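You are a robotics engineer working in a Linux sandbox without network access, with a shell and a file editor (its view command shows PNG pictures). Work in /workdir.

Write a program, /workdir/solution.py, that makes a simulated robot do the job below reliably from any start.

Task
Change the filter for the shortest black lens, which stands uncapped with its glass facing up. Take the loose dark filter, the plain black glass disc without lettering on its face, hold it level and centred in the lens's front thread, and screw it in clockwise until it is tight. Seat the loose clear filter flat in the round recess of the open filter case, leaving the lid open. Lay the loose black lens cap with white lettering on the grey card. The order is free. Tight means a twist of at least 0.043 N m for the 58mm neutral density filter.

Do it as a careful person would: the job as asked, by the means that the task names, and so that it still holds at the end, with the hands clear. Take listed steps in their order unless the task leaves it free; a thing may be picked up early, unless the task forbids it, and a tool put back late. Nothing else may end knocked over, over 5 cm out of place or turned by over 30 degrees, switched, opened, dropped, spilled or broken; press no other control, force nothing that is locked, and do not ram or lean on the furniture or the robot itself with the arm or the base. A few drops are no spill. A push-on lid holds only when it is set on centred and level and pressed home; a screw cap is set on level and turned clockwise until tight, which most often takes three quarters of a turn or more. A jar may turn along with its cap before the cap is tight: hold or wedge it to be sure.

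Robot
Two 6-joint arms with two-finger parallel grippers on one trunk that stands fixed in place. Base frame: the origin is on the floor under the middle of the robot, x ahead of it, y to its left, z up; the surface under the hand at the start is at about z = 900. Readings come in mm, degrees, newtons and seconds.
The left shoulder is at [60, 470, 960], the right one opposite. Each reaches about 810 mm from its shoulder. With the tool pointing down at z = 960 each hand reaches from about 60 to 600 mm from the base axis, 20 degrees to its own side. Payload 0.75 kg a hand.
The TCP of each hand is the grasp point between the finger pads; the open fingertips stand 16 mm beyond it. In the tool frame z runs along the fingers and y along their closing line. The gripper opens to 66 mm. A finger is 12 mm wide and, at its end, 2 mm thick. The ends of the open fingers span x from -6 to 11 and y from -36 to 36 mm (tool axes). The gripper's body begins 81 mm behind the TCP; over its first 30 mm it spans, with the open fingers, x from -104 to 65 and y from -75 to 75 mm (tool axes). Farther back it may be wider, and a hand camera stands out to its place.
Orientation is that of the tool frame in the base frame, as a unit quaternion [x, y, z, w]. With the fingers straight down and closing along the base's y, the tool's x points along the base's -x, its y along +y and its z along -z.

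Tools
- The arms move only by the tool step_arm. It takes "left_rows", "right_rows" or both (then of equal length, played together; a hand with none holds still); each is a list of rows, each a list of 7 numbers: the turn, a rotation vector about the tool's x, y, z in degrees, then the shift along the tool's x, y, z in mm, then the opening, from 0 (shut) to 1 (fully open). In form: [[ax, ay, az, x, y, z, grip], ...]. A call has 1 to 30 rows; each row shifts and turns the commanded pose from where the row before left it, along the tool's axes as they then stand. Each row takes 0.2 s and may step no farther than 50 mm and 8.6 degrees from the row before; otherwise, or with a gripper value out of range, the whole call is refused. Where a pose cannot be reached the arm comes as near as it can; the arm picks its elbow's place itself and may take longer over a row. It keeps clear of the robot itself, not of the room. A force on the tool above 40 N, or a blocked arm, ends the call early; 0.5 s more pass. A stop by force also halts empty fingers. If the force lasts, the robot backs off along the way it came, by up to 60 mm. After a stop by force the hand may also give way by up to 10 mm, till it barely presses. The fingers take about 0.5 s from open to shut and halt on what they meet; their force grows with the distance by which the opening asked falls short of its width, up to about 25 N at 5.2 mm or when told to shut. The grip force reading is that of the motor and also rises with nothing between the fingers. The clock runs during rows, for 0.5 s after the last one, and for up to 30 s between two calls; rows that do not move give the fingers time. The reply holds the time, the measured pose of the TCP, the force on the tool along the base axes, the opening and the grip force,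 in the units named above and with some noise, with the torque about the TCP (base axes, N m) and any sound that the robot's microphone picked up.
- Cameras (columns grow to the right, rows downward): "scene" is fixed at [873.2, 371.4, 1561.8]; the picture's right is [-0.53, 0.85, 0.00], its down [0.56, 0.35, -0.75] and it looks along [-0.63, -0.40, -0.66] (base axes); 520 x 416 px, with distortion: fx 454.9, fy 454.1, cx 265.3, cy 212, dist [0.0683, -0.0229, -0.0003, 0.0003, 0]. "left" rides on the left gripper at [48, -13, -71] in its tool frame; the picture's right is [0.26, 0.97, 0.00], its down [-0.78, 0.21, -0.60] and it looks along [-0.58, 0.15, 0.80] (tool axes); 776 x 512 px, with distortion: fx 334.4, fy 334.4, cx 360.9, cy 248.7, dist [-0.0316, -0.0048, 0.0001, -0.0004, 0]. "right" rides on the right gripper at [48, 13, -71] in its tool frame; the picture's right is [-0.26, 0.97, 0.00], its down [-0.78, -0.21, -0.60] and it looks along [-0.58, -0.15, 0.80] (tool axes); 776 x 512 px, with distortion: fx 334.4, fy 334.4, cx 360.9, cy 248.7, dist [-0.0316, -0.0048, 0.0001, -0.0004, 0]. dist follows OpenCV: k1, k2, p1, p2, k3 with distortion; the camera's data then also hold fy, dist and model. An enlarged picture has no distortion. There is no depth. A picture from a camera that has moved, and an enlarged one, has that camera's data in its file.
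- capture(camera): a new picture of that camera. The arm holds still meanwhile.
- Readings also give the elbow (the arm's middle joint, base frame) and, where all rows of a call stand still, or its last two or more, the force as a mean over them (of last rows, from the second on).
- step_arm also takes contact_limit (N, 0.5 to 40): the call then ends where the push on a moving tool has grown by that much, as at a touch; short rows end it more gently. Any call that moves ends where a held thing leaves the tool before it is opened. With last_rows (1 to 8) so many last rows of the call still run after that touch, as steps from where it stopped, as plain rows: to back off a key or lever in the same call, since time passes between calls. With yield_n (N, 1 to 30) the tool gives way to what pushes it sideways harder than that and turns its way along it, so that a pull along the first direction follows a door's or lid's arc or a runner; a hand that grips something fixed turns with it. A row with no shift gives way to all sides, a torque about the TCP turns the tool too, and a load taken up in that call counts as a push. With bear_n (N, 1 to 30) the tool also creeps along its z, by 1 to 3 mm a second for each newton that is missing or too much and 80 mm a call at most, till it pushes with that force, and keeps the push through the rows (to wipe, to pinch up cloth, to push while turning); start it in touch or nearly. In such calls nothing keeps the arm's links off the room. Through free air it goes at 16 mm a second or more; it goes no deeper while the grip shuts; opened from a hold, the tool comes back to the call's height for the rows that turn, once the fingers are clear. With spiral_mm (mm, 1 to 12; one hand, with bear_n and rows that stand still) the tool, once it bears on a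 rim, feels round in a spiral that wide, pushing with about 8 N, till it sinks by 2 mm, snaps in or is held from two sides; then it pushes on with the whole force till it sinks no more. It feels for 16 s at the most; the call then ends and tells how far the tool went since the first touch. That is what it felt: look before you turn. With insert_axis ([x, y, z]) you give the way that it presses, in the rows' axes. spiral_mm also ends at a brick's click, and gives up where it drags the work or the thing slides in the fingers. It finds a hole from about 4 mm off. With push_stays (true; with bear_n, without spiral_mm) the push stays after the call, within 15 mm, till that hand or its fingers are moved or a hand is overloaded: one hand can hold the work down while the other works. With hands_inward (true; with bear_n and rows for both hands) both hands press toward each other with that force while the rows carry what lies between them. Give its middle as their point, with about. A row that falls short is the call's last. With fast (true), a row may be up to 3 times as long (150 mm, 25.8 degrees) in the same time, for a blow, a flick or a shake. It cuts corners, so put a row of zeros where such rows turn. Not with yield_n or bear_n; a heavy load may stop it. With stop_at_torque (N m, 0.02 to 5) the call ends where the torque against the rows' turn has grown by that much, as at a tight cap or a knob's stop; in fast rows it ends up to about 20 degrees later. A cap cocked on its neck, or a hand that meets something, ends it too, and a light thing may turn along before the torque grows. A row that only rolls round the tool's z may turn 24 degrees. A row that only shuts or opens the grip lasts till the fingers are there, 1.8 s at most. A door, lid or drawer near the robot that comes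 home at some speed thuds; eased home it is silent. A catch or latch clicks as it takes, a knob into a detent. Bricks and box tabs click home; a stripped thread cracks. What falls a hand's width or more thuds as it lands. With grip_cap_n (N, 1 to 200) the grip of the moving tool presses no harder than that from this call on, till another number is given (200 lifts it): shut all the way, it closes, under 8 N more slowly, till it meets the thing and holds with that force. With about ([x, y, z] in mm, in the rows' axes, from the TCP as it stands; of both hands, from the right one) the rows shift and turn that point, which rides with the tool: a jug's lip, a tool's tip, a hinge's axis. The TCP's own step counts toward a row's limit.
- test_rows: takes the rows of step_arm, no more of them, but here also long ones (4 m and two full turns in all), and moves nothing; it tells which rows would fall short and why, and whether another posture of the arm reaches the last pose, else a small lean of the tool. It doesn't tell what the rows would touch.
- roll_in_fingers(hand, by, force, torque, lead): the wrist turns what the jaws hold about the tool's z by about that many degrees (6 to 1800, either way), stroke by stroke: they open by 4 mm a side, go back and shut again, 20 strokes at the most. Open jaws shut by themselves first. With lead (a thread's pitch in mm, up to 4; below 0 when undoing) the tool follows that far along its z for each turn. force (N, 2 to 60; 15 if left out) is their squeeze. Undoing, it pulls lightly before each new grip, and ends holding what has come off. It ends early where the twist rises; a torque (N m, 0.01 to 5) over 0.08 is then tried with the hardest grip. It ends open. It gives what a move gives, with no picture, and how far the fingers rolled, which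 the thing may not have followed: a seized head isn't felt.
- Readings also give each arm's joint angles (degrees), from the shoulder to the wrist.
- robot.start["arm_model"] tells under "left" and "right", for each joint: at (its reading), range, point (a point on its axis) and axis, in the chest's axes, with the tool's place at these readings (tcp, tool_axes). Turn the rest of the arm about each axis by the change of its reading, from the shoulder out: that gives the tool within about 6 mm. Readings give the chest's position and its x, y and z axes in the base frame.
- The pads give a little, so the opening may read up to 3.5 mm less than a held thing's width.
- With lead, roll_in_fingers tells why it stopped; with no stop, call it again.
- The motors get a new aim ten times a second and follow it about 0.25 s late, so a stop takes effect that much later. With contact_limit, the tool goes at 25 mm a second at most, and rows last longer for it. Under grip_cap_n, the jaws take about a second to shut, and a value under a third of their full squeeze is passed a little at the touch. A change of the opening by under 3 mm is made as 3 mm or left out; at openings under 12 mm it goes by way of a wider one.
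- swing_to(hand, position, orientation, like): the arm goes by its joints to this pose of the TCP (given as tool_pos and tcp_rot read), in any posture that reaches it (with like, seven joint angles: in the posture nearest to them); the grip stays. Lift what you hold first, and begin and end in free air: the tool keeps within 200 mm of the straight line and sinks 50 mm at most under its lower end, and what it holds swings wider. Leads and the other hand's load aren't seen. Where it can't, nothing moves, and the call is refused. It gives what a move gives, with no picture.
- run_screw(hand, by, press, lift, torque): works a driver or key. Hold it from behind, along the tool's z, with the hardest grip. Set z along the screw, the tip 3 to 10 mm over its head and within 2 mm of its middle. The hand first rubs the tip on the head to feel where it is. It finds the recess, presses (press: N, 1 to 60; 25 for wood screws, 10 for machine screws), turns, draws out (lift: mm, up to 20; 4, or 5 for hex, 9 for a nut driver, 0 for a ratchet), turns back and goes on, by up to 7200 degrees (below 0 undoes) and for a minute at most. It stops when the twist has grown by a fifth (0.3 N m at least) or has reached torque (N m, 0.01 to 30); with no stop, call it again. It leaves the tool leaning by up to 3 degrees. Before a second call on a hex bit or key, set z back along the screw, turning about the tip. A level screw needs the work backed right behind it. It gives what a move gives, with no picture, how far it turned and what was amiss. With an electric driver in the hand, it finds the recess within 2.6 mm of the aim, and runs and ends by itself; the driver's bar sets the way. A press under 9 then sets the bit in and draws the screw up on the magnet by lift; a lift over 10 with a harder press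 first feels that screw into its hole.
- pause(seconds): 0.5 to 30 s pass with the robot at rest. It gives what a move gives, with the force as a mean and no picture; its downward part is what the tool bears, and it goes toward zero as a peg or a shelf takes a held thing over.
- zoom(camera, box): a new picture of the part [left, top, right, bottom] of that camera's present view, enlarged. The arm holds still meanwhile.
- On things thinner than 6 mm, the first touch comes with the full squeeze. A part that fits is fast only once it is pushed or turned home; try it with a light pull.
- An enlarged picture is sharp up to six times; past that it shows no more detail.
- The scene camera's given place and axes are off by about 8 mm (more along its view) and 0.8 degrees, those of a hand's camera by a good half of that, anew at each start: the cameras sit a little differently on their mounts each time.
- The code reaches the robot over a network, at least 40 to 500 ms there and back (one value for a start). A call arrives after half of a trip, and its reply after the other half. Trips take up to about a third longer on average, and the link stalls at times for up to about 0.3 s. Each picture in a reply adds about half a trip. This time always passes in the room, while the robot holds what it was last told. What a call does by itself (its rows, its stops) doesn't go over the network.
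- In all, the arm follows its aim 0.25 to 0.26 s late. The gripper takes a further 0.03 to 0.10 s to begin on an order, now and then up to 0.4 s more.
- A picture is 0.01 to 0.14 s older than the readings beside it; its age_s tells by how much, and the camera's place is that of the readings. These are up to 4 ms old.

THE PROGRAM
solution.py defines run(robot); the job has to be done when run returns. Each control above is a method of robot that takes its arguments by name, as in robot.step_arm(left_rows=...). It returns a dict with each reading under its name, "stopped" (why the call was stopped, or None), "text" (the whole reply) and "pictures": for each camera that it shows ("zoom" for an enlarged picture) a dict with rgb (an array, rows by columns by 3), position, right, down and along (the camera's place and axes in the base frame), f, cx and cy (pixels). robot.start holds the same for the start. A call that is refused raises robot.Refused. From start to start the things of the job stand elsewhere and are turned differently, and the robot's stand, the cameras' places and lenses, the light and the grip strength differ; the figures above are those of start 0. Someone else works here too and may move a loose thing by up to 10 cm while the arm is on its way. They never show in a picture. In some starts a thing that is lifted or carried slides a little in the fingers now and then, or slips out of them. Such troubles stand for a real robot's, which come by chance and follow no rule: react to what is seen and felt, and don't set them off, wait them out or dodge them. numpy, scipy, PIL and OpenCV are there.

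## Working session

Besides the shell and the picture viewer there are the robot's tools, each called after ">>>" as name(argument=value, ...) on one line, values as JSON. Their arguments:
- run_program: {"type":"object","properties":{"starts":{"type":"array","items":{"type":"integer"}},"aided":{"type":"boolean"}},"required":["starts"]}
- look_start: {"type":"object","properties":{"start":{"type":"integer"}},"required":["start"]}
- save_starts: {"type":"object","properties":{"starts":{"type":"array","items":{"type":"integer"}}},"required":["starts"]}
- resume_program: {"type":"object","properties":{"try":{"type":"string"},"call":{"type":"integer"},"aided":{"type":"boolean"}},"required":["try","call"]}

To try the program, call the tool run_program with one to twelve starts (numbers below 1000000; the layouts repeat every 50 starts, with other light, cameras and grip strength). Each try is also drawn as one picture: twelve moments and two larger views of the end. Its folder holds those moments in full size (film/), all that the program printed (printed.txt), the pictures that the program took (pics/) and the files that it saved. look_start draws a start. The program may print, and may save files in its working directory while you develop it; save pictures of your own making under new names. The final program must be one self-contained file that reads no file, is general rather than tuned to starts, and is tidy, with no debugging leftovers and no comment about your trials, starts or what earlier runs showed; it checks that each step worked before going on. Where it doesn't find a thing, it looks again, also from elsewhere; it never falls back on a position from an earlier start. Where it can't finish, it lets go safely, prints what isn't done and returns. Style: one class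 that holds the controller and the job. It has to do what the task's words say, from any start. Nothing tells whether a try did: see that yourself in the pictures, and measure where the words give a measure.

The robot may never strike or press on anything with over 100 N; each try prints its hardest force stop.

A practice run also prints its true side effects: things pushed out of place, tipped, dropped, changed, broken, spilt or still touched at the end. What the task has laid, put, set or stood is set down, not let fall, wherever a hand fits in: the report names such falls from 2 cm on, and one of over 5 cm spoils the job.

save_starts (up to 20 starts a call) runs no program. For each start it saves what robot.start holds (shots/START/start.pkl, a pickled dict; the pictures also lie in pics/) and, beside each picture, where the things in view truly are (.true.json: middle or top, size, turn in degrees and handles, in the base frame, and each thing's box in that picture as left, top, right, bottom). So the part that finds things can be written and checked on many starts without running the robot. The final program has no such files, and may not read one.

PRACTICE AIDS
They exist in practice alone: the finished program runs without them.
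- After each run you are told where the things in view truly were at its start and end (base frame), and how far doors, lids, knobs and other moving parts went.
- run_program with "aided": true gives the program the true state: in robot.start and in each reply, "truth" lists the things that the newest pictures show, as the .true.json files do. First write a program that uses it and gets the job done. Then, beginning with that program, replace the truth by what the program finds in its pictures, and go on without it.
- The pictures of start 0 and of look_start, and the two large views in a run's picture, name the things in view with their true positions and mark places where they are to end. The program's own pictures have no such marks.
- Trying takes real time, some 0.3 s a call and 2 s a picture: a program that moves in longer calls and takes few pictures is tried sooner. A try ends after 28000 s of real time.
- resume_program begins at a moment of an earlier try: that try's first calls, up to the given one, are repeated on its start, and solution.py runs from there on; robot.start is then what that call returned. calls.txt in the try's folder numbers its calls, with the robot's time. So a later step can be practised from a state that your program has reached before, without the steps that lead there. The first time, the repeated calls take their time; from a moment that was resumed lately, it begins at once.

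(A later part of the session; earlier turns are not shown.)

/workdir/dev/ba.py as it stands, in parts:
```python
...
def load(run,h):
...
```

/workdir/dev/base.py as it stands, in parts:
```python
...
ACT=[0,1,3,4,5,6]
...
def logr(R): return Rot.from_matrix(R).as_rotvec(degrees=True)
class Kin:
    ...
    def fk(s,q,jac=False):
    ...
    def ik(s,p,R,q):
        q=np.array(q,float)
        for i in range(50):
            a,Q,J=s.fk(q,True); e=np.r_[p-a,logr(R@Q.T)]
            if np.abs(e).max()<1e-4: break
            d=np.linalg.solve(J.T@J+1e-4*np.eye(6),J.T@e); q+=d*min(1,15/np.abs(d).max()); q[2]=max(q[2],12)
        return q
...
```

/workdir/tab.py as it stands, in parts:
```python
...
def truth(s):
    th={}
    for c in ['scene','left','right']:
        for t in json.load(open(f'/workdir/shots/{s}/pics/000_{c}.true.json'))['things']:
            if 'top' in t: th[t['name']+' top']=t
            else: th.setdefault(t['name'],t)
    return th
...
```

```bash
cd /workdir; cat dev/p1.py
```

```text
"""Change a lens filter with two soft arms.

Each arm first calibrates itself against the things on the table, since its readings are some
degrees off. From then on it measures every part close up, beside its own fingertips, just before
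it acts on it, and looks again afterwards. Lengths are in mm and angles in degrees.
"""
from types import SimpleNamespace

import cv2
import numpy as np
from scipy.optimize import least_squares
from scipy.spatial.transform import Rotation

TABLE = 900.0
UP = np.array([0.0, 0.0, 1.0])
JOINTS = [0, 1, 3, 4, 5, 6]                  # the readings list one joint that doesn't move
SIDE = {"left": 1, "right": -1}
ZONE = np.array([[225.0, -520.0], [720.0, 560.0]])      # the part of the table that is searched
TIP = 15.6                                   # from the TCP to the fingertips


# ---------------------------------------------------------------------------------------- geometry

def unit(v):
    return v / np.linalg.norm(v, axis=-1, keepdims=True)


def turn(vector):
    """Rotation matrix of a rotation vector."""
    return Rotation.from_rotvec(np.asarray(vector, float), degrees=True).as_matrix()


def turned(matrix):
    """Rotation vector of a rotation matrix."""
    return Rotation.from_matrix(matrix).as_rotvec(degrees=True)


def heading(yaw):
    return np.array([np.cos(np.radians(yaw)), np.sin(np.radians(yaw)), 0.0])


def attitude(yaw, lean=0.0):
    """Tool axes with the fingers down, leaning about their closing line toward the heading yaw."""
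    return turn([0, 0, yaw]) @ turn([0, -lean, 0]) @ np.diag([-1.0, 1.0, -1.0])


def on_table(xy, height=0.0):
    return np.array([xy[0], xy[1], TABLE + height])


def solid(profile, half=(0.0, 0.0), hollow=False):
    """A stack of (radius, height) rings, or of rectangles if half their sides are given."""
    profile = np.array(profile, float)
    rings = [profile[:1]] + [np.linspace(a, b, int(abs(b[1] - a[1]) / 2.6) + 2)[1:]
                             for a, b in zip(profile, profile[1:])]
    return SimpleNamespace(rings=np.vstack(rings), half=np.array(half), hollow=hollow,
                           radius=profile[:, 0].max() + np.hypot(*half), height=profile[:, 1].max())


FILTER = solid([(29.0, 0.0), (30.2, 2.0), (30.2, 6.5), (30.0, 6.9)])
SHAPES = {
    "clear": FILTER,
    "dark": FILTER,
    "cap": solid([(28.5, 0.0), (30.2, 3.0), (30.2, 6.6), (29.0, 8.0)]),
    "lens": solid([(33.0, 0.0), (33.4, 14.0), (37.0, 25.0), (37.0, 54.3), (34.7, 60.0), (32.5, 63.0)]),
    "case": solid([(31.0, 3.0), (31.0, 6.5)], hollow=True),
    "card": solid([(0.0, 0.0), (0.0, 1.8)], half=(65.0, 50.0)),
}
# The three straight edges that outline the end of the open finger on the tool's +y side.
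FINGER_EDGES = np.array([[[0.04, 33.0, 15.60], [6.82, 33.0, 15.54]],
                         [[-2.12, 33.19, 13.61], [-9.20, 35.13, -6.39]],
                         [[8.68, 36.57, 13.53], [11.10, 41.71, 1.53]]])


# ---------------------------------------------------------------------------------------- pictures

def picture(raw):
    """A picture with its camera's data, its light (linear) and how yellow each pixel is."""
    rgb = cv2.GaussianBlur(raw["rgb"].astype(np.float32), (0, 0), 0.6)
    axes = np.array([raw["right"], raw["down"], raw["along"]]).T
    return SimpleNamespace(
        eye=np.array(raw["position"], float), axes=Rotation.from_matrix(axes).as_matrix(),
        f=np.array([raw["f"], raw.get("fy", raw["f"])]), c=np.array([raw["cx"], raw["cy"]]),
        k=np.array(raw.get("dist", [0.0, 0.0])), size=np.array(rgb.shape[1::-1]),
        grey=rgb @ np.float32([0.5, 0.4, 0.1]),
        yellow=(rgb[..., 0] - rgb[..., 2]) / (rgb[..., 0] + rgb[..., 2] + 30))


def pixels(pic, points):
    """Pixels of points given in the camera's frame."""
    x = np.clip(points[..., :2] / np.maximum(points[..., 2:], 1.0), -1.6, 1.6)
    r2 = (x ** 2).sum(-1, keepdims=True)
    return x * (1 + pic.k[0] * r2 + pic.k[1] * r2 ** 2) * pic.f + pic.c


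def rays(pic, uv):
    """Rays through pixels, in the camera's frame."""
    x = bent = (uv - pic.c) / pic.f
    for _ in range(6):
        r2 = (x ** 2).sum(-1, keepdims=True)
        x = bent / (1 + pic.k[0] * r2 + pic.k[1] * r2 ** 2)
    return np.concatenate([x, np.ones_like(x[..., :1])], -1)


def sample(image, uv):
    """Values at a two-dimensional array of pixels; NaN outside the image."""
    uv = uv.astype(np.float32)
    return cv2.remap(image, uv[..., 0], uv[..., 1], cv2.INTER_LINEAR, borderValue=np.nan)


def edge_marks(pic, points, along, outward):
    """Pixel, direction and outward normal of edge points given in the camera's frame."""
    uv = pixels(pic, points)
    tangent = unit(pixels(pic, points + 0.1 * along) - uv + 1e-9)
    normal = tangent[:, ::-1] * [1, -1]
    flip = np.sign(((pixels(pic, points + 0.1 * outward) - uv) * normal).sum(1))
    return uv, tangent, normal * flip[:, None]


def find_edges(image, marks, reach, sign=1):
    """The strongest step from dark to light (sign 1) within reach pixels of each mark."""
    uv, tangent, normal = marks
    reach = round(reach)
    steps = np.arange(-reach - 4, reach + 4.1, 0.5)
    line = uv[:, None] + normal[:, None] * steps[:, None]
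    values = np.mean([sample(image, line + k * tangent[:, None]) for k in (-1.2, 0, 1.2)], 0)
    log = np.log(values + 25)
    rise = np.nan_to_num(sign * (log[:, 8:] - log[:, :-8]))[:, 4:-4]
    best = rise.argmax(1) + 8
    light = np.take_along_axis(values, best[:, None] + sign * np.arange(-7, 8), 1) ** GAMMA
    low = np.minimum.accumulate(light[:, ::-1], 1)[:, ::-1]
    share = (low - low[:, :1]) / (low[:, -1:] - low[:, :1] + 1e-6)
    place = steps[best] + sign * (3.75 - 0.5 * share.sum(1))
    return uv + normal * place[:, None], (rise.max(1) > 0.3) & np.isfinite(place)


GAMMA = 1.6


def miss(shape, centre, axes, directions):
    """By how much rays from the camera pass outside the outline of a shape."""
    eye, d = -centre @ axes, directions @ axes
    xy = eye[:2] + ((shape.rings[:, 1] - eye[2]) / d[:, 2:])[..., None] * d[:, None, :2]
    over = np.abs(xy) - shape.half
    out = np.hypot(*np.maximum(over, 0).T).T + np.minimum(over.max(-1), 0) - shape.rings[:, 0]
    return out.max(1) if shape.hollow else out.min(1)


def outline(pic, shape, centre, axes, count=96):
    """Marks along the outline of a shape that stands at centre, in the camera's frame."""
    angle = (np.arange(count) + 0.5) * 2 * np.pi / count
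    out = np.stack([np.cos(angle), np.sin(angle), 0 * angle], 1)
    base = 0 * out
    if shape.half.any():
        base = out / np.abs(out).max(1, keepdims=True)
        out = np.trunc(base * 1.000001)
        base = base * np.append(shape.half, 0)
    rings = base[:, None] + out[:, None] * shape.rings[:, :1] + UP * shape.rings[:, 1:]
    rings = centre + rings @ axes.T
    outermost = np.abs(miss(shape, centre, axes, rings.reshape(-1, 3))).reshape(count, -1).argmin(1)
    return edge_marks(pic, rings[np.arange(count), outermost], np.cross(UP, out) @ axes.T, out @ axes.T)


def fit_outline(pic, shape, centre, axes, slack, tilt=4.0):
    """Fit a shape, guessed to within slack mm and tilt degrees, to its outline in a picture.

    Returns its pose in the camera's frame, the share of the outline that was seen, and the
    covariance of the position and the tilt.
    """
    image = np.maximum(300 * pic.yellow + 15, 0) if shape.half.any() else pic.grey
    scale = np.linalg.norm(centre) / pic.f[0]
    reach, x = max(slack / scale, 3.0), np.zeros(6)
    stiff = np.array([0.01, 0.01, 0.01, 1 / tilt, 1 / tilt, 0.1])
    for reach in np.append(np.geomspace(reach, 3.0, int(np.log(reach / 3) / 0.7 + 1.5)), 3.0):
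        uv, found = find_edges(image, outline(pic, shape, centre + x[:3], axes @ turn(x[3:])),
                               reach, -1 if shape.hollow else 1)
        if found.sum() < 20:
            return None
        seen, noise = rays(pic, uv[found]), max(0.25 * reach * scale, 0.12)

        def misses(y):
            return miss(shape, centre + y[:3], axes @ turn(y[3:]), seen) / noise

        fit = least_squares(lambda y: np.append(soften(misses(y)), 2 * stiff * y), x,
                            method="lm", max_nfev=60, xtol=1e-4, ftol=1e-4)
        x = fit.x
    good = np.abs(misses(x)) < 1.6
    rows = fit.jac[:-6][good]
    cover = np.linalg.inv(rows.T @ rows * 0.6 + np.diag([0.01, 0.01, 0.01, 0.003, 0.003, 0.01]))[:5, :5]
    centre = centre + x[:3]
    cover[:3, :3] += np.outer(centre, centre) * (0.002 + 0.4 * scale / shape.radius) ** 2
    return SimpleNamespace(centre=centre, axes=axes @ turn(x[3:]), share=good.sum() / len(found), cover=cover)


def soften(residuals):
    """Residuals whose squares add up to the Cauchy loss, so that stray ones count little."""
    return np.sign(residuals) * np.sqrt(np.log1p(residuals ** 2))


def propose(pic, eye, axes, far):
    """Rough places (shape's name, xy, yaw) of what looks like a thing of the job from this pose."""
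    cell = 2.0
    low, high = np.maximum(ZONE[0] - 70, eye[:2] - far), np.minimum(ZONE[1] + 70, eye[:2] + far)
    grid = np.stack(np.meshgrid(*[np.arange(a, b, cell) for a, b in zip(low, high)]), -1)
    uv = pixels(pic, (np.dstack([grid, np.full(grid.shape[:2], TABLE)]) - eye) @ axes)
    log, yellow = np.log(sample(pic.grey, uv) + 25), sample(pic.yellow, uv)
    darkest = cv2.erode(np.nan_to_num(log, nan=9.0), cv2.getStructuringElement(cv2.MORPH_ELLIPSE, (5, 5)))
    log = np.nan_to_num(log)
    spots = grid[::2, ::2]
    usable = (log[::2, ::2] > 0) & ((spots > ZONE[0]) & (spots < ZONE[1])).all(-1)
    usable &= np.linalg.norm(spots - eye[:2], axis=-1) < far - 60
    if not usable.any():
        return []
    ways = np.array([heading(a)[:2] for a in range(0, 360, 15)])
    proposals = []

    def peaks(name, score, least, yaw=None):
        score = score * usable
        for _ in range(4):
            i = np.unravel_index(score.argmax(), score.shape)
            if score[i] < least:
                break
            proposals.append((name, spots[i], 0.0 if yaw is None else yaw[i]))
            score = score * (np.linalg.norm(spots - spots[i], axis=-1) > 40)

    def step(light, dark):
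        return np.clip(sample(log, (light - low) / cell) - sample(darkest, (dark - low) / cell), 0, 0.7) / 0.7

    for name, rings in (("dark", [(30, 4)]), ("lens", [(33, 0), (37, 25), (37, 54), (33, 63)]), ("case", [(31, 4)])):
        radius, height = np.array(rings, float).T
        grow = (eye[2] - TABLE) / (eye[2] - TABLE - height)
        offset = spots[usable] - eye[:2]
        ring = ((offset @ ways.T)[..., None] * grow + radius * grow).argmax(-1)
        rim = eye[:2] + grow[ring, None] * (offset[:, None] + radius[ring, None] * ways)
        inside = np.clip(sample(log, (rim - 7 * ways - low) / cell) - sample(log, (rim + 1.5 * ways - low) / cell), 0, 1)
        if name == "case":
            votes = np.minimum(step(rim - 7 * ways, rim + 2 * ways), step(rim - 18 * ways, rim + 2 * ways))
        else:
            votes = step(rim + 6 * ways, rim - 2 * ways)
        score = np.zeros(usable.shape, np.float32)
        score[usable] = np.nan_to_num(votes).mean(1)
        peaks(name, cv2.blur(score, (3, 3)) * 0.5 + score * 0.5, 0.6)

    wood = np.nan_to_num(yellow) > 0.5 * np.nanpercentile(yellow, 85)
    plain = ~wood & (log > np.percentile(log[wood], 50) - 0.85) if wood.any() else wood
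    box = np.stack(np.meshgrid(*[np.arange(-100.0, 101, 2 * cell)] * 2), -1)
    scores = []
    for yaw in range(0, 180, 15):
        out = (np.abs(box @ turn([0, 0, yaw])[:2, :2]) - SHAPES["card"].half).max(-1)
        shares = [cv2.filter2D(mask[::2, ::2].astype(np.float32), -1, part / part.sum(), borderType=cv2.BORDER_CONSTANT)
                  for mask, part in ((plain, (out < -3) & (out > -20)), (wood, (out > 3) & (out < 15)))]
        scores.append(shares[0] * shares[1])
    peaks("card", np.max(scores, 0), 0.4, 15.0 * np.argmax(scores, 0))
    return proposals


def face_of(pic, fit):
    """Which of the three discs this is, by its face; None if it is none of them or can't be told."""
    xy = np.stack(np.meshgrid(*[np.arange(-38.0, 38.1, 0.5)] * 2), -1)
    uv = pixels(pic, fit.centre + np.dstack([xy, np.full(xy.shape[:2], 6.0)]) @ fit.axes.T)
    grey, yellow, radius = sample(pic.grey, uv), sample(pic.yellow, uv), np.linalg.norm(xy, axis=-1)
    inside, around = radius < 20, (radius > 35) & np.isfinite(grey)
    if np.isnan(grey[inside]).any():
        return None
    ground = np.percentile(grey[around], 70)
    if np.percentile(grey[inside], 25) > 0.55 * ground:
        return "clear" if np.median(yellow[inside]) > 0.6 * np.median(yellow[around]) else None
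    grey = cv2.GaussianBlur(np.nan_to_num(grey), (0, 0), 1.2)
    strokes = cv2.morphologyEx(grey, cv2.MORPH_TOPHAT, np.ones((19, 19))) / ground
    strokes = cv2.blur(strokes, (7, 7))
    run = np.arange(-15.0, 15.1)[:, None]
    lines = np.array([run * heading(a)[:2] + side * heading(a + 90)[:2] for a in range(0, 180, 6) for side in range(-4, 5, 2)])
    lettering = np.percentile(sample(strokes, 2 * lines + 76), 20, axis=1).max()
    fit.lettering = lettering
    return "cap" if lettering > 0.06 else "dark" if lettering < 0.04 else None


def detect(pic, eye, axes, far, doubt):
    """The things of the job in a picture taken from a pose that is known to doubt degrees."""
    found = {}
    for name, xy, yaw in propose(pic, eye, axes, far):
        centre = (on_table(xy) - eye) @ axes
        fit = fit_outline(pic, SHAPES[name], centre, axes.T @ turn([0, 0, yaw]), 14 if name == "card" else 8, doubt + 1)
        if fit is None or fit.share < (0.6 if name == "card" else 0.68):
            continue
        distance = np.linalg.norm(centre)
        fit.height = (eye + axes @ fit.centre)[2] - TABLE
        if abs(fit.height) > 6 + distance * (0.03 + 0.02 * doubt):
            continue
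        if name == "dark":
            name = face_of(pic, fit)
        if name and (name not in found or fit.share > found[name].share):
            found[name] = fit
    return found


def fit_fingers(pic, eye, axes, slack):
    """Edges of the open fingertips, as pairs (edge's ends in the tool frame, rays), or None.

    The camera is guessed to sit at eye with these axes in the tool frame, to within slack mm.
    """
    edges = np.vstack([FINGER_EDGES, FINGER_EDGES * [1, -1, 1]])
    ends = np.repeat(edges, 12, 0)
    along = ends[:, 1] - ends[:, 0]
    points = ends[:, 0] + along * np.tile(np.linspace(0, 1, 12), 6)[:, None]
    outward = points - np.array([1.0, 0.0, 8.0]) - [0, 34, 0] * np.sign(points)

    def marks(x):
        at, to = eye + x[:3], turn(x[3:]) @ axes
        return edge_marks(pic, (points - at) @ to, unit(along) @ to, unit(outward) @ to)

    def misses(x):
        planes = unit(np.cross(ends[found, 0] - eye - x[:3], along[found]))
        return (seen @ (turn(x[3:]) @ axes).T * planes).sum(1) * pic.f[0]

    x = np.zeros(6)
    uv, tangent, normal = marks(x)
    span = np.arange(-1, 1.001, 0.02) * slack * pic.f[0] / 100
    shifts = np.stack(np.meshgrid(span, span), -1).reshape(-1, 1, 2)
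    log = np.log(pic.grey + 25)
    votes = np.clip(np.nan_to_num(sample(log, uv + shifts + 5 * normal) - sample(log, uv + shifts - 5 * normal)), -0.7, 0.7)
    uv = uv + np.repeat([shifts[half.mean(1).argmax(), 0] for half in np.hsplit(votes, 2)], 36, 0)
    for reach in (12, 6, 3):
        uv, found = find_edges(pic.grey, (uv, tangent, normal), reach)
        if found.sum() < 66:
            return None
        seen = unit(rays(pic, uv[found]))
        x = least_squares(lambda y: np.append(soften(misses(y) * 4 / reach), y[3:]), x, method="lm").x
        uv, tangent, normal = marks(x)
    good = np.abs(misses(x)) < 1.2
    return (ends[found][good], seen[good], x, np.median(np.abs(misses(x)))) if good.sum() >= 62 else None
```

```bash
cd /workdir; cat dev/base.py; cat dev/t1.py; cat dev/ba.py
```

```text
import numpy as np, pickle, cv2
from scipy.spatial.transform import Rotation as Rot
np.set_printoptions(suppress=True,linewidth=200)
DOWN=np.array([[-1,0,0],[0,1,0],[0,0,-1.]])
ACT=[0,1,3,4,5,6]
def rotv(v): return Rot.from_rotvec(np.asarray(v,float),degrees=True).as_matrix()
def logr(R): return Rot.from_matrix(R).as_rotvec(degrees=True)
class Kin:
    def __init__(s,m):
        s.at=np.array(m['at'])[ACT]; s.pt=np.array(m['point'])[ACT]+[0,0,960]; s.ax=np.array(m['axis'])[ACT]
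        s.ax/=np.linalg.norm(s.ax,axis=1)[:,None]
        s.p=np.array(m['tcp'])+[0,0,960]; s.R=Rot.from_matrix(np.array(m['tool_axes']).T).as_matrix()
    def fk(s,q,jac=False):
        R=np.eye(3);t=np.zeros(3);P=[];A=[]
        for i in range(6):
            P.append(R@s.pt[i]+t);A.append(R@s.ax[i])
            Ri=rotv(s.ax[i]*(q[i]-s.at[i])); t=t+R@(s.pt[i]-Ri@s.pt[i]); R=R@Ri
        p=R@s.p+t; Q=R@s.R
        if not jac: return p,Q
        J=np.array([np.r_[np.cross(a,p-c)*np.pi/180,a] for a,c in zip(A,P)]).T
        return p,Q,J
    def ik(s,p,R,q):
        q=np.array(q,float)
        for i in range(50):
            a,Q,J=s.fk(q,True); e=np.r_[p-a,logr(R@Q.T)]
            if np.abs(e).max()<1e-4: break
            d=np.linalg.solve(J.T@J+1e-4*np.eye(6),J.T@e); q+=d*min(1,15/np.abs(d).max()); q[2]=max(q[2],12)
        return q
class Dev:
    def __init__(s,robot):
        s.r=robot; s.last=dict(robot.start); s.log=[('start',robot.start,None)]
        s.T={t['name']:t for t in robot.start.get('truth',[]) if 'centre' in t}
        s.cmd={h:s.pose(h) for h in ('left','right')}
        s.kin={h:Kin(robot.start['arm_model'][h]) for h in ('left','right')} if 'arm_model' in robot.start else None
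        s.g={'left':1,'right':1}
    def at(s,n): return np.array(s.T[n]['centre'])
    def pose(s,h): return np.array(s.last[h+'_tool_pos']),Rot.from_quat(s.last[h+'_tcp_rot']).as_matrix()
    def q(s,h): return np.array(s.last[h+'_joint angles'])[ACT]
    def rec(s,r,name):
        s.last.update(r); s.log.append((name,r,dict(s.cmd))); return r
    def move(s,h,p,R,g=None,step=25,still=2,name='move',say=True,**k):
        if g is not None: s.g[h]=g
        g=s.g[h]
        p0,R0=s.cmd[h]; p=np.array(p,float)
        rv=logr(R0.T@R)
        n=int(max(1,np.ceil(np.linalg.norm(p-p0)/step),np.ceil(np.linalg.norm(rv)/8)))
        rows=[];Rk=R0
        for i in range(n):
            rows.append(list(rv/n)+list(Rk.T@(p-p0)/n)+[g]); Rk=Rk@rotv(rv/n)
        rows+=[[0]*6+[g]]*still
        s.cmd[h]=(p,R)
        while rows:
            r=s.rec(s.r.step_arm(**{h+'_rows':[[float(x) for x in w] for w in rows[:30]]},**k),name); rows=rows[30:]
        q,Q=s.pose(h)
        if say: print(name,h,p.round(1),'err',(q-p).round(1),logr(Q@R.T).round(2),'F',r[h+'_wrist_force'],r['time_s'],r['stopped'])
        return r
    def cap(s,c,name='cap'): return s.rec(s.r.capture(camera=c),name)['pictures'][c]
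    def zoom(s,c,box,name='zoom'): return s.rec(s.r.zoom(camera=c,box=[int(b) for b in box]),name)['pictures']['zoom']
    def save(s): pickle.dump(s.log,open('log.pkl','wb'))
def aim(yaw=0,tilt=0): return rotv([0,0,yaw])@rotv([0,-tilt,0])@DOWN
def proj(pic,P):
    R=np.array([pic['right'],pic['down'],pic['along']]); X=(np.atleast_2d(P)-pic['position'])@R.T
    x=X[:,:2]/X[:,2:]
    if 'dist' in pic:
        k=pic['dist']; r2=(x**2).sum(1)[:,None]; x=x*(1+k[0]*r2+k[1]*r2**2)
    return x*[pic['f'],pic.get('fy',pic['f'])]+[pic['cx'],pic['cy']]
import sys,pickle,time,warnings; warnings.simplefilter('ignore')
sys.path.insert(0,'/workdir'); from tab import truth
from p1 import *
np.set_printoptions(suppress=True,linewidth=200)
NM={'dark':'58mm neutral density filter','clear':'58mm UV filter','cap':'standard prime front cap','case':'58mm UV filter case','lens':'standard prime lens','card':'plastic grey card'}
from collections import Counter
cnt=Counter(); t=time.time(); let={'cap':[],'dark':[]}
for s in range(int(sys.argv[2]),int(sys.argv[3])):
    T=truth(s); st=pickle.load(open(f'/workdir/shots/{s}/start.pkl','rb')); line=''
    for c in sys.argv[1].split(','):
        pic=picture(st['pictures'][c]); F=detect(pic,pic.eye,pic.axes,1500 if c=='scene' else 420,1 if c=='scene' else 4); line+=' |'
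        for n,f in sorted(F.items()):
            w=pic.axes@f.centre; p=pic.eye+w*(TABLE-pic.eye[2])/w[2]
            e=np.linalg.norm(p[:2]-T[NM[n]]['centre'][:2]) if NM[n] in T else -1
            cnt[c,n]+=1; line+=' %s%s %d %.2f'%('!!' if e>55 else '',n,e,f.share)
            if n in let: let[n].append(f.lettering)
    print(s,line)
print(sorted(cnt.items()),time.time()-t); print({k:np.sort(v).round(3) for k,v in let.items()})
from vis import *
sys.path.insert(0,'/workdir'); from tab import truth
Z=np.array([0,0,1.])
PROF={'nd':dens([(29,0),(29,2),(30,2.2),(30,6.8)]),'cap':dens([(29,0),(29,1.5),(30,1.6),(30,7),(29,8)]),'case':dens([(30.5,3),(30.5,6.5)])}
PROF['uv']=PROF['nd']
NAMES={'nd':'58mm neutral density filter','uv':'58mm UV filter','cap':'standard prime front cap','case':'58mm UV filter case'}
def load(run,h):
    log=pickle.load(open(f'/workdir/runs/{run}/log.pkl','rb')); K=Kin(log[0][1]['arm_model'][h]); V=[]; prev=None
    for name,r,cmd in log:
        if h+'_joint angles' in r: prev=last if 'last' in dir() else r; last=r
        if name=='view' and h in r['pictures']:
            pic=Pic(r['pictures'][h]); pic.q=np.array(last[h+'_joint angles'])[ACT]; pic.dq=pic.q-np.array(prev[h+'_joint angles'])[ACT]
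            pic.tp=np.array(last[h+'_tool_pos']); pic.tR=Rot.from_quat(last[h+'_tcp_rot']).as_matrix(); V.append(pic)
    M=Rot.from_matrix([p.tR.T@p.R for p in V]).mean().as_matrix(); m=np.mean([p.tR.T@(p.pos-p.tp) for p in V],0)
    for p in V:
        p.tR=p.R@M.T; p.q=K.ik(p.tp,p.tR,p.q)
    mask=cv2.dilate((np.percentile([p.g for p in V],85,axis=0)<95).astype(np.uint8),np.ones((9,9)))
    return K,V,M,m,mask.astype(np.float32)
def chain(K,q):
    R=np.eye(3);t=np.zeros(3);P=[];A=[]
    for i in range(6):
        P.append(R@K.pt[i]+t);A.append(R@K.ax[i]); Ri=rotv(K.ax[i]*(q[i]-K.at[i])); t=t+R@(K.pt[i]-Ri@K.pt[i]); R=R@Ri
    return np.array(P),np.array(A),R@K.p+t
def grav(K,q):
    P,A,t=chain(K,q)
    ms=[(1,0.8,(P[1]+P[2])/2),(2,0.8,(P[2]+P[4])/2),(5,0.8,P[4]+0.45*(t-P[4]))]
    return np.array([sum(m*np.cross(c-P[j],[0,0,-9.81])@A[j]/1000 for k,m,c in ms if k>=j) for j in range(6)])
def centres(pic,T,mask):
    out={}; L=np.log(pic.g+25)
    for n in PROF:
        C=pic.R.T@(np.r_[T[NAMES[n]]['centre'][:2],900]-pic.pos)
        if C[2]<60 or np.abs(C[:2]/C[2]).max()>1.1: continue
        u,nr,t=contour(pic,C,pic.R.T@Z,PROF[n],n=40,hole=n=='case')
        g=np.arange(-60,61,2.); S=np.stack(np.meshgrid(g,g),-1).reshape(-1,1,2)
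        w=max(3,np.ptp(u[:,0])*0.05)
        o=pic.at(u+S+w*nr,L); i=np.nanmin([pic.at(u+S-k*w*nr,L) for k in(.3,.7,1.2)],0) if n!='case' else pic.at(u+S-w*nr,L)
        if n=='case': o=np.nanmin([pic.at(u+S+k*w*nr,L) for k in(.3,.7,1.2)],0)
        d=np.nan_to_num((o-i)*(-1 if n=='case' else 1)).clip(-.7,.7)*(1-np.nan_to_num(pic.at(u+S,mask),nan=1))
        sc=d.mean(1); k=sc.argmax()
        if sc[k]>0.5: out[n]=pic.px(C)+S[k,0]
    return out
def campose(K,p,x,M,m):
    q=p.q+x[:6]+x[6:12]*p.tau+x[12:18]*np.sign(p.dq)
    a,A=K.fk(p.q); b,B=K.fk(q); tp=p.tp+b-a; tR=B@A.T@p.tR
    R=tR@rotv(x[18:21])@M; pos=tp+tR@(m+x[21:24])
    W=rotv(x[24:27]); return W@(pos-K.pt[1])+K.pt[1]+x[27:30],W@R
SIG=np.r_[[2]*6,[1]*6,[.5]*6,[1]*3,[4]*3,[.5]*3,[3]*3]
def cardpts(pic,pos,R,c):
    cen=np.r_[c[:2],902]; ex=rotv([0,0,c[2]])[:,0]; ey=np.cross(Z,ex); out=[]
    for k,(n,t,a,b) in enumerate(((ex,ey,65,50),(ey,ex,50,65),(-ex,ey,65,50),(-ey,ex,50,65))):
        dz=-1.5 if (pos-cen)@n>a else 0
        out.append((cen+n*a+Z*dz,n,t,b))
    return out
def measure(pic,pos,R,O,mask,w):
    obs=[]
    for n in PROF:
        C=R.T@(np.r_[O[n],900]-pos)
        if C[2]<60 or np.abs(C[:2]/C[2]).max()>1.1 or np.linalg.norm(C)>480: continue
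        u,nr,t=contour(pic,C,R.T@Z,PROF[n],n=48,hole=n=='case'); e,ok=edges(pic,u,nr,t,w,-1 if n=='case' else 1)
        ok&=np.nan_to_num(pic.at(u[None],mask)[0],nan=1)<.1
        if ok.sum()>15: obs.append((n,pic.ray(e[ok])))
    g=pic.g; pic.g=cv2.GaussianBlur(pic.rgb.astype(np.float32)@np.float32([1,0,-1]),(0,0),.7).clip(0)
    for k,(P0,n,t,b) in enumerate(cardpts(pic,pos,R,O['card'])):
        P=P0+np.linspace(-b+8,b-8,14)[:,None]*t; X=(P-pos)@R
        if X[:,2].min()<60 or np.abs(X[:,:2]/X[:,2:]).max()>1.2 or np.linalg.norm(X[0])>480: continue
        u=pic.px(X); tt=unit(pic.px(X+t@R)-u); nr=tt[:,::-1]*[1,-1]; nr*=np.sign(((pic.px(X+n@R)-u)*nr).sum(1))[:,None]
        e,ok=edges(pic,u,nr,tt,w); ok&=np.nan_to_num(pic.at(u[None],mask)[0],nan=1)<.1
        if ok.sum()>3: obs.append((k,pic.ray(e[ok])))
    pic.g=g; return obs
def resid(pic,pos,R,O,obs,dr):
    out=[np.zeros(0)]
    for n,rays in obs:
        if isinstance(n,str):
            C=R.T@(np.r_[O[n],900]-pos); out.append((gap(rays,C,R.T@Z,PROF[n],n=='case')-dr[list(PROF).index(n)])*334/np.linalg.norm(C))
        else:
            P0,nn,t,b=cardpts(pic,pos,R,O['card'])[n]; m=unit(np.cross(P0-pos,t)); out.append(unit(rays)@(R.T@m)*334)
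    return np.concatenate(out)
if __name__=='__main__':
  import warnings; warnings.simplefilter('ignore')
  for run in sys.argv[1:]:
    T=truth(int(run.split('start')[1])%50)
    for h in('right','left'):
        K,V,M,m,mask=load(run,h)
        for p in V: p.tau=grav(K,p.q); p.cen=centres(p,T,mask)
        tm=np.mean([p.tau for p in V],0)
        O0={n:np.array(T[NAMES[n]]['centre'][:2]) for n in PROF}; O0['card']=np.r_[T['plastic grey card']['centre'][:2],T['plastic grey card']['yaw']]
        def f(x):
            o=[x/SIG*3]
            for p in V:
                pos,R=campose(K,p,x,M,m)
                o+=[p.px(R.T@(np.r_[O0[n],900]-pos))-u for n,u in p.cen.items()]
            return np.concatenate(o)
        x=least_squares(f,np.zeros(30),loss='soft_l1',f_scale=5,max_nfev=10).x
        x=least_squares(f,x,loss='cauchy',f_scale=4,max_nfev=10).x
        def objs(y): 
            O={n:O0[n]+y[2*i:2*i+2] for i,n in enumerate(PROF)}; O['card']=O0['card']+y[8:11]; return O
        y=np.r_[x,np.zeros(15)]; S=np.r_[SIG,[.3]*11,[.5]*4]
        for w in(10,5,3):
            for p in V: p.obs=measure(p,*campose(K,p,y,M,m),objs(y[30:]),mask,w)
            def f(y): O=objs(y[30:]); return np.concatenate([y/S*.5]+[resid(p,*campose(K,p,y,M,m),O,p.obs,y[41:]) for p in V])
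            r=least_squares(f,y,loss='cauchy',f_scale=w/5,max_nfev=6); y=r.x
        print(run,h,'med res px %.2f'%np.median(abs(r.fun)),'M',logr(M).round(2),m.round(2),'tau',tm.round(2))
        for nm,a,b in(('off',0,6),('sag',6,12),('play',12,18),('mount',18,24),('base',24,30),('dr',41,45)): print('   ',nm,y[a:b].round(2))
        O=objs(y[30:]); out=[]
        for p in V:
            pos,R=campose(K,p,y,M,m); nobj=len({n if isinstance(n,str) else 'c' for n,_ in p.obs})
            if nobj<2: continue
            r=least_squares(lambda z:resid(p,pos+z[:3],rotv(z[3:])@R,O,p.obs,y[41:]),np.zeros(6),loss='cauchy',f_scale=.4)
            sd=np.sqrt(np.diag(np.linalg.inv(r.jac.T@r.jac)))*.3
            out.append(dict(q=p.q,dq=p.dq,tau=p.tau,tp=p.tp,tR=p.tR,rpos=p.pos,rR=p.R,pos=pos+r.x[:3],R=rotv(r.x[3:])@R,H=r.jac.T@r.jac,z=r.x,sd=sd,res=np.median(abs(r.fun))))
        g=[o for o in out if o['sd'][3:].max()<.15]
        print('    free-pose dev rms',np.sqrt(np.mean([o['z']**2 for o in g],0)).round(2),len(g),'res %.2f'%np.median([o['res'] for o in g]))
        pickle.dump((K,out,M,m,y,O),open(f'/workdir/dev/ba_{run}_{h}.pkl','wb'))
```

View /workdir/start0/pics/000_scene.png

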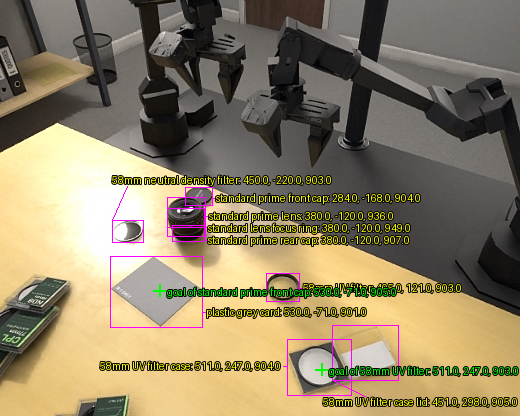

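```bash
cd /workdir; cat dev/e3.py; cat tab.py; python3 - <<'E'
import pickle
st=pickle.load(open('shots/0/start.pkl','rb'))
print(st.keys()); print(st['arm_model']['right']); print({k:v for k,v in st['pictures']['right'].items() if k!='rgb'})
from tab import truth
for k,v in truth(0).items(): print(k,v)
E
cd dev; python3 t1.py scene 0 50
```

```text
def run(robot):
    d=Dev(robot); rng=np.random.default_rng(1)
    for c in('scene',): d.cap(c)
    park={'left':[250,520,1120],'right':[250,-520,1120]}
    for h in park: d.move(h,park[h],DOWN,say=False)
    d.cap('scene'); d.T.update({t['name']:t for t in d.last['truth'] if 'centre' in t})
    ln=d.at('standard prime lens'); 
    for h,s in(('right',-1),('left',1)):
        K=d.kin[h]; n=0
        while n<26:
            p=np.array([rng.uniform(270,480),ln[1]+(rng.uniform(-170,120) if s<0 else rng.uniform(100,400)),rng.uniform(1020,1130)])
            R=aim(rng.uniform(-60,60)-s*10,rng.uniform(-12,25))@rotv([rng.uniform(-10,10),0,0])
            q=K.ik(p,R,d.q(h))
            if np.linalg.norm(K.fk(q)[0]-p)>0.1 or q[2]<22 or q[4]>122: continue
            d.move(h,p,R,step=35,say=False,still=3); d.cap(h,'view'); n+=1
        d.move(h,park[h],DOWN,say=False)
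    d.save()
import json,pickle,glob,numpy as np
def truth(s):
    th={}
    for c in ['scene','left','right']:
        for t in json.load(open(f'/workdir/shots/{s}/pics/000_{c}.true.json'))['things']:
            if 'top' in t: th[t['name']+' top']=t
            else: th.setdefault(t['name'],t)
    return th
if __name__=='__main__':
  names=set()
  for s in range(60):
    th=truth(s); names|=set(th)
    f=lambda n: ('%4d %4d'%tuple(th[n]['centre'][:2]) if n in th else '   ?    ?')
    y=lambda n: ('%4d'%th[n]['yaw'] if n in th else '   ?')
    print('%2d'%s,'lens',f('standard prime lens'),'nd',f('58mm neutral density filter'),'cap',f('standard prime front cap'),'card',f('plastic grey card'),y('plastic grey card'),'uv',f('58mm UV filter'),'case',f('58mm UV filter case'),y('58mm UV filter case'),th['standard prime lens']['foot_top_z'])
  print(names)
dict_keys(['stopped', 'text', 'time_s', 'left_tool_pos', 'left_tcp_rot', 'left_wrist_force', 'left_moment', 'left_finger_gap', 'left_grip_force', 'left_joint angles', 'left_elbow', 'right_tool_pos', 'right_tcp_rot', 'right_wrist_force', 'right_moment', 'right_finger_gap', 'right_grip_force', 'right_joint angles', 'right_elbow', 'chest position', 'chest axes', 'pictures', 'arm_model'])
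{'at': [59.68, 10.15, 0.0, 59.6, -0.14, 110.74, 59.59], 'range': [[-175.0, 175.0], [-104.0, 70.0], [0.0, 0.0], [2.0, 178.0], [-175.0, 175.0], [-105.0, 126.0], [-175.0, 175.0]], 'point': [[60.0, -470.0, -48.0], [60.0, -470.0, 0.0], [60.0, -470.0, 0.0], [116.3, -373.8, 284.8], [211.0, -211.8, 354.0], [258.4, -130.8, 388.6], [258.1, -131.7, 283.9]], 'axis': [[0.0, 0.0, 1.0], [-0.8632, 0.5049, 0.0], [0.0, 0.0, 0.0], [-0.8632, 0.5049, 0.0], [0.4737, 0.8099, 0.3461], [-0.8628, 0.5056, -0.0024], [-0.0023, -0.0087, -1.0]], 'slides': [False, False, False, False, False, False, False], 'tcp': [258.0, -132.5, 188.9], 'tool_axes': [[-1.0, 0.0001, 0.0015], [0.0001, 1.0, -0.0087], [-0.0015, -0.0087, -1.0]]}
{'position': array([ 208.6, -119.5, 1220.6]), 'right': array([ 0.2575,  0.9663, -0.0089]), 'down': array([ 0.7762, -0.2014,  0.5975]), 'along': array([ 0.5755, -0.1607, -0.8019]), 'f': 334.4, 'cx': 360.9, 'cy': 248.7, 'fy': 334.4, 'dist': array([-0.0316, -0.0048,  0.0001, -0.0004,  0.    ]), 'model': 'radial', 'age_s': 0.036}
standard prime lens {'name': 'standard prime lens', 'centre': [380.0, -120.0, 936.0], 'size': [74.0, 74.0, 55.0], 'yaw': -90.0, 'tilt': 0, 'foot_top_z': [908.0, 963.0], 'box': [167, 197, 205, 236]}
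58mm UV filter {'name': '58mm UV filter', 'centre': [405.0, 121.0, 903.0], 'size': [60.0, 60.0, 7.0], 'yaw': 66.0, 'tilt': 0, 'foot_top_z': [900.0, 907.0], 'box': [266, 273, 299, 301]}
58mm UV filter case top {'name': '58mm UV filter case', 'top': [511.0, 247.0, 903.0], 'size': [67.0, 74.0], 'yaw': -131.0}
standard prime front cap {'name': 'standard prime front cap', 'centre': [284.0, -168.0, 904.0], 'size': [60.0, 60.0, 8.0], 'yaw': -169.0, 'tilt': 0, 'foot_top_z': [900.0, 908.0], 'box': [185, 187, 212, 205]}
plastic grey card {'name': 'plastic grey card', 'centre': [530.0, -71.0, 901.0], 'size': [130.0, 100.0, 2.0], 'yaw': 84.0, 'tilt': 0, 'foot_top_z': [900.0, 902.0], 'box': [110, 256, 202, 327]}
standard lens focus ring {'name': 'standard lens focus ring', 'centre': [380.0, -120.0, 949.0], 'handles': [[380.0, -120.0, 949.0]], 'moves': 'turns', 'axis': [0.0, 0.0, 1.0], 'pivot': [380.0, -120.0, 949.0], 'now': 0.0, 'shut_open': [0.0, 110.0], 'box': [167, 208, 204, 227]}
standard prime rear cap {'name': 'standard prime rear cap', 'centre': [380.0, -120.0, 907.0], 'size': [67.0, 67.0, 14.0], 'yaw': -90.0, 'tilt': 0, 'foot_top_z': [900.0, 914.0], 'box': [172, 225, 204, 241]}
58mm neutral density filter {'name': '58mm neutral density filter', 'centre': [450.0, -220.0, 903.0], 'size': [60.0, 60.0, 7.0], 'yaw': -90.0, 'tilt': 0, 'foot_top_z': [900.0, 907.0], 'box': [112, 220, 143, 242]}
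58mm UV filter case lid {'name': '58mm UV filter case lid', 'centre': [451.0, 298.0, 905.0], 'handles': [[422.0, 324.0, 911.0]], 'moves': 'turns', 'axis': [-0.65, -0.76, 0.0], 'pivot': [482.0, 272.0, 907.0], 'now': 175.0, 'shut_open': [0.0, 175.0], 'box': [332, 325, 398, 380]}
58mm UV filter case {'name': '58mm UV filter case', 'centre': [511.0, 247.0, 904.0], 'size': [71.0, 78.0, 7.0], 'yaw': -131.0, 'tilt': 0, 'foot_top_z': [900.0, 907.0], 'box': [287, 339, 351, 395]}
0  | card 9 0.84 case 5 1.00 clear 6 1.00 !!dark 171 0.76 lens 11 0.92
1  | card 13 1.00 case 14 1.00 !!dark 183 1.00 lens 13 1.00
2  | card 15 1.00 case 14 1.00 clear 12 1.00 dark 10 0.92 lens 14 1.00
3  | cap 26 1.00 card 16 1.00 case 16 1.00 clear 18 1.00 dark 22 1.00 lens 20 1.00
4  | cap 19 1.00 card 12 1.00 case 11 1.00 clear 12 1.00 dark 20 0.81 lens 14 0.98
5  | cap 17 0.71 card 15 1.00 case 21 1.00 clear 20 1.00 dark 11 0.90 lens 14 0.92
6  | card 5 0.93 case 2 1.00 clear 3 1.00 lens 8 1.00
7  | card 12 1.00 case 10 1.00 clear 10 1.00 dark 9 0.80 lens 12 0.97
8  | cap 6 1.00 card 0 0.99 case 5 1.00 clear 3 1.00 lens 5 1.00
9  | cap 17 1.00 card 14 1.00 case 11 1.00 clear 11 1.00 dark 16 0.89 lens 15 0.97
10  | card 17 1.00 case 15 1.00 clear 16 1.00 !!dark 125 0.75 lens 17 1.00
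11  | cap 10 1.00 card 14 1.00 case 14 1.00 dark 9 0.76 lens 13 1.00
12  | card 13 1.00 case 11 1.00 clear 11 1.00 dark 10 0.78 lens 14 1.00
13  | cap 10 0.98 card 16 1.00 case 18 1.00 clear 16 1.00 dark 13 1.00 lens 14 0.91
14  | cap 14 1.00 card 10 1.00 case 7 1.00 clear 7 1.00 dark 11 0.89 lens 10 1.00
15  | card 11 1.00 case 13 1.00 clear 9 1.00 dark 9 0.85 lens 10 1.00
16  | card 5 1.00 case 7 1.00 lens 0 1.00
17  | cap 15 1.00 card 14 1.00 case 12 1.00 clear 13 1.00 dark 16 1.00 lens 13 0.96
18  | cap 14 1.00 card 14 1.00 case 16 1.00 clear 15 1.00 dark 11 0.97 lens 13 0.98
19  | card 20 1.00 case 18 1.00 clear 24 1.00 !!dark 116 1.00 lens 26 1.00
20  | !!cap 164 0.72 card 19 1.00 case 16 1.00 clear 19 1.00 dark 26 0.88 lens 24 1.00
21  | cap 12 0.91 card 11 1.00 case 24 1.00 clear 18 1.00 dark 9 0.94 lens 13 0.96
22  | cap 2 0.97 card 2 1.00 case 8 1.00 clear 7 1.00 dark 2 0.80 lens 3 0.93
23  | card 26 1.00 case 25 1.00 clear 26 1.00 !!dark 166 1.00 lens 30 0.88
24  | cap 14 0.92 card 6 1.00 case 15 1.00 clear 14 1.00 dark 9 0.92 lens 11 0.98
25  | card 9 1.00 case 9 1.00 !!clear 451 1.00 dark 12 0.79 lens 11 1.00
26  | cap 15 0.98 card 15 1.00 case 21 1.00 clear 18 1.00 dark 13 0.99 lens 16 0.93
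27  | cap 18 0.96 card 12 1.00 case 14 1.00 clear 17 1.00 dark 15 0.83 lens 14 0.95
28  | cap 3 0.82 card 4 1.00 case 5 1.00 clear 3 1.00 dark 2 0.90 lens 1 0.96
29  | cap 22 0.83 card 22 1.00 case 23 1.00 clear 21 1.00 dark 23 1.00 lens 19 1.00
30  | card 36 1.00 case 36 1.00 clear 36 1.00 !!dark 164 1.00 lens 34 0.99
31  | cap 23 0.98 card 21 1.00 case -1 1.00 dark 22 0.86 lens 23 0.96
32  | cap 6 1.00 card 9 1.00 case 9 1.00 clear 8 1.00 dark 9 0.90 lens 10 0.98
33  | cap 17 1.00 card 16 1.00 case 10 1.00 clear 13 1.00 dark 22 0.74 lens 18 0.98
34  | cap 32 1.00 card 20 1.00 case 17 1.00 clear 20 1.00 lens 23 1.00
35  | card 9 1.00 case 8 1.00 clear 13 1.00 lens 13 0.91
36  | card 15 1.00 case 14 1.00 clear 17 1.00 dark 19 0.82 lens 20 0.99
37  | cap 13 0.81 card 12 1.00 case 9 1.00 clear 10 1.00 dark 13 0.99 lens 13 0.89
38  | cap 13 1.00 card 20 0.91 case 25 1.00 clear 19 1.00 lens 14 0.94
39  | cap 8 0.94 card 10 1.00 case 17 1.00 clear 13 1.00 dark 9 0.98 lens 9 1.00
40  | cap 11 1.00 card 11 1.00 case 18 1.00 clear 13 1.00 lens 12 0.92
41  | card 2 1.00 case 3 1.00 clear 4 1.00 dark 6 1.00 lens 4 1.00
42  | cap 17 0.92 card 11 1.00 case 13 1.00 clear 14 1.00 lens 14 1.00
43  | card 17 1.00 case 16 1.00 !!clear 461 1.00 lens 22 1.00
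44  | cap 17 1.00 card 15 1.00 case 19 1.00 clear 17 1.00 dark 16 0.94 lens 18 0.96
45  | cap 14 0.83 card 18 0.97 case 22 1.00 clear 20 1.00 dark 12 1.00 lens 17 0.91
46  | card 8 1.00 case 1 1.00 clear 6 1.00 dark 17 0.77 lens 9 0.99
47  | cap 2 0.85 card 4 1.00 case 4 1.00 clear 4 1.00 dark 4 0.91 lens 4 0.96
48  | cap 3 1.00 card 6 1.00 case 6 1.00 clear 5 1.00 dark 6 1.00 lens 5 0.83
49  | cap 9 1.00 card 7 1.00 case 8 1.00 dark 7 0.94 lens 4 0.99
[(('scene', 'cap'), 32), (('scene', 'card'), 50), (('scene', 'case'), 50), (('scene', 'clear'), 45), (('scene', 'dark'), 41), (('scene', 'lens'), 50)] 25.026324033737183
{'cap': array([0.061, 0.062, 0.065, 0.068, 0.076, 0.079, 0.092, 0.099, 0.107, 0.117, 0.12 , 0.126, 0.131, 0.131, 0.138, 0.145, 0.145, 0.155, 0.159, 0.178, 0.18 , 0.188, 0.214, 0.219, 0.23 , 0.232, 0.237,
       0.239, 0.245, 0.251, 0.287, 0.293], dtype=float32), 'dark': array([0.001, 0.001, 0.001, 0.001, 0.001, 0.001, 0.001, 0.002, 0.002, 0.002, 0.002, 0.002, 0.002, 0.002, 0.003, 0.003, 0.003, 0.003, 0.003, 0.003, 0.003, 0.004, 0.004, 0.004, 0.004, 0.004, 0.005,
       0.005, 0.005, 0.005, 0.006, 0.006, 0.008, 0.008, 0.008, 0.009, 0.022, 0.025, 0.028, 0.037, 0.037], dtype=float32)}
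```

```bash
cd /workdir/dev; cat > a5.py <<'E'
from base import *
for run in ('008_start0','008_start2','008_start5','008_start39'):
    log=pickle.load(open(f'/workdir/runs/{run}/log.pkl','rb'))
    for h in('right','left'):
        K=Kin(log[0][1]['arm_model'][h]); E=[];L=[];D=[];prev=None
        for name,r,cmd in log:
            if h+'_joint angles' in r and name=='move':
                q=np.array(r[h+'_joint angles'])[ACT]; p,R=K.fk(q)
                if prev is not None and np.abs(q-prev).max()>2:
                    E.append(np.r_[p-r[h+'_tool_pos'],logr(R@Rot.from_quat(r[h+'_tcp_rot']).as_matrix().T)])
                    qc=K.ik(*cmd[h],q); L.append(qc-q); D.append(q-prev)
                prev=q
        E,L,D=map(np.array,(E,L,D))
        print(run,h,'fk err mean',E.mean(0).round(2),'sd',E.std(0).round(2))
        hi=np.array([L[D[:,j]>2,j].mean() for j in range(6)]); lo=np.array([L[D[:,j]<-2,j].mean() for j in range(6)])
        print('    half width',((hi-lo)/2).round(2),'mid',((hi+lo)/2).round(2),'sd+',np.array([L[D[:,j]>2,j].std() for j in range(6)]).round(2),'sd-',np.array([L[D[:,j]<-2,j].std() for j in range(6)]).round(2))
print([ (n,r.get('text')) for n,r,c in log if n=='move'][3])
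E
python3 a5.py
```

```text
008_start0 right fk err mean [ 0.07  0.07 -0.01  0.02 -0.02  0.  ] sd [0.25 0.18 0.24 0.06 0.05 0.05]
    half width [-0.01  0.61  0.08  0.05  0.09  0.14] mid [ 0.19 -0.3   0.18 -0.22 -0.2   0.25] sd+ [0.2  0.22 0.36 0.36 0.26 0.24] sd- [0.39 0.64 0.62 0.16 0.26 0.41]
008_start0 left fk err mean [-0.09  0.05 -0.04  0.    0.02 -0.  ] sd [0.2  0.17 0.32 0.05 0.06 0.06]
    half width [-0.06  0.9   0.38  0.06  0.19  0.11] mid [ 0.32  0.   -0.32 -0.34  0.06  0.17] sd+ [0.11 0.28 0.18 0.25 0.27 0.21] sd- [0.47 0.36 0.4  0.26 0.31 0.43]
008_start2 right fk err mean [ 0.09 -0.07 -0.07 -0.02 -0.01  0.  ] sd [0.24 0.26 0.29 0.06 0.05 0.06]
    half width [-0.08  0.75 -0.06  0.1   0.04  0.27] mid [ 0.23 -0.48  0.32 -0.45 -0.24  0.02] sd+ [0.1  0.79 0.37 0.21 0.82 0.46] sd- [0.59 0.46 1.47 0.35 0.2  0.41]
008_start2 left fk err mean [ 0.04  0.05  0.01 -0.   -0.01  0.02] sd [0.28 0.17 0.25 0.05 0.06 0.06]
    half width [-0.01  0.93  0.27  0.05  0.15  0.14] mid [ 0.13 -0.15 -0.18 -0.28 -0.02  0.16] sd+ [0.15 0.21 0.29 0.35 0.21 0.19] sd- [0.37 0.35 0.28 0.32 0.2  0.38]
008_start5 right fk err mean [ 0.02 -0.01 -0.09 -0.01  0.01  0.  ] sd [0.21 0.23 0.33 0.06 0.06 0.06]
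    half width [-0.15  0.93  0.53  0.03  0.31  0.06] mid [ 0.34  0.05 -0.46 -0.14  0.03  0.13] sd+ [0.2  0.42 0.41 0.4  0.38 0.15] sd- [0.65 0.7  0.72 0.16 0.24 0.6 ]
008_start5 left fk err mean [-0.05  0.01 -0.01 -0.01  0.03 -0.  ] sd [0.24 0.2  0.24 0.07 0.06 0.05]
    half width [-0.    0.78  0.21  0.11  0.15  0.11] mid [ 0.12 -0.29 -0.03 -0.14 -0.14  0.16] sd+ [0.17 0.24 0.51 0.24 0.24 0.24] sd- [0.37 0.61 0.37 0.29 0.23 0.41]
008_start39 right fk err mean [-0.03  0.01 -0.04 -0.01  0.01 -0.  ] sd [0.21 0.25 0.25 0.07 0.05 0.07]
    half width [-0.06  0.43 -0.18 -0.02 -0.04  0.07] mid [ 0.31 -0.36  0.24 -0.36 -0.38  0.36] sd+ [0.17 1.15 0.31 0.34 1.17 0.28] sd- [0.57 0.49 2.19 0.23 0.28 0.54]
008_start39 left fk err mean [-0.06 -0.02  0.07  0.    0.01  0.01] sd [0.24 0.21 0.28 0.07 0.06 0.06]
    half width [0.04 0.74 0.23 0.1  0.15 0.16] mid [ 0.19 -0.12 -0.24 -0.19 -0.02  0.06] sd+ [0.17 0.28 0.44 0.22 0.27 0.2 ] sd- [0.45 0.45 0.43 0.29 0.23 0.44]
('move', "time_s: 16.3\nleft_tool_pos: [249.1, 523.1, 1117.1]\nleft_tcp_rot: [-0.001, 1.0, -0.009, -0.002]\nleft_wrist_force: [0.6, 0.8, 0.0]\nleft_mean force: [1.12, 0.8, 0.13]\nleft_moment: [0.04, -0.03, -0.02]\nleft_finger_gap: 65.9\nleft_grip_force: 0.1\nleft_joint angles: [-16.6, -29.3, 0.0, 106.5, 0.9, 103.3, -16.4]\nleft_elbow: [-30.9, 443.1, 1251.0]\nright_tool_pos: [339.7, -63.7, 1056.7]\nright_tcp_rot: [-0.032, 0.998, 0.015, -0.06]\nright_wrist_force: [-14.8, -20.6, -11.0]\nright_mean force: [-14.37, -19.66, -11.15]\nright_moment: [0.2, -0.28, -0.09]\nright_finger_gap: 65.9\nright_grip_force: 0.1\nright_joint angles: [52.8, 32.7, 0.0, 42.8, 6.8, 107.3, 51.0]\nright_elbow: [188.1, -300.9, 1180.2]\nright joints allow a turn about the tool's z of: [120.0, -220.0]\nchest position: [0.0, 0.2, 960.1]\nchest axes: [[1.0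, 0.0, 0.0], [0.0, 1.0, 0.0], [0.0, 0.0, 1.0]]")
```

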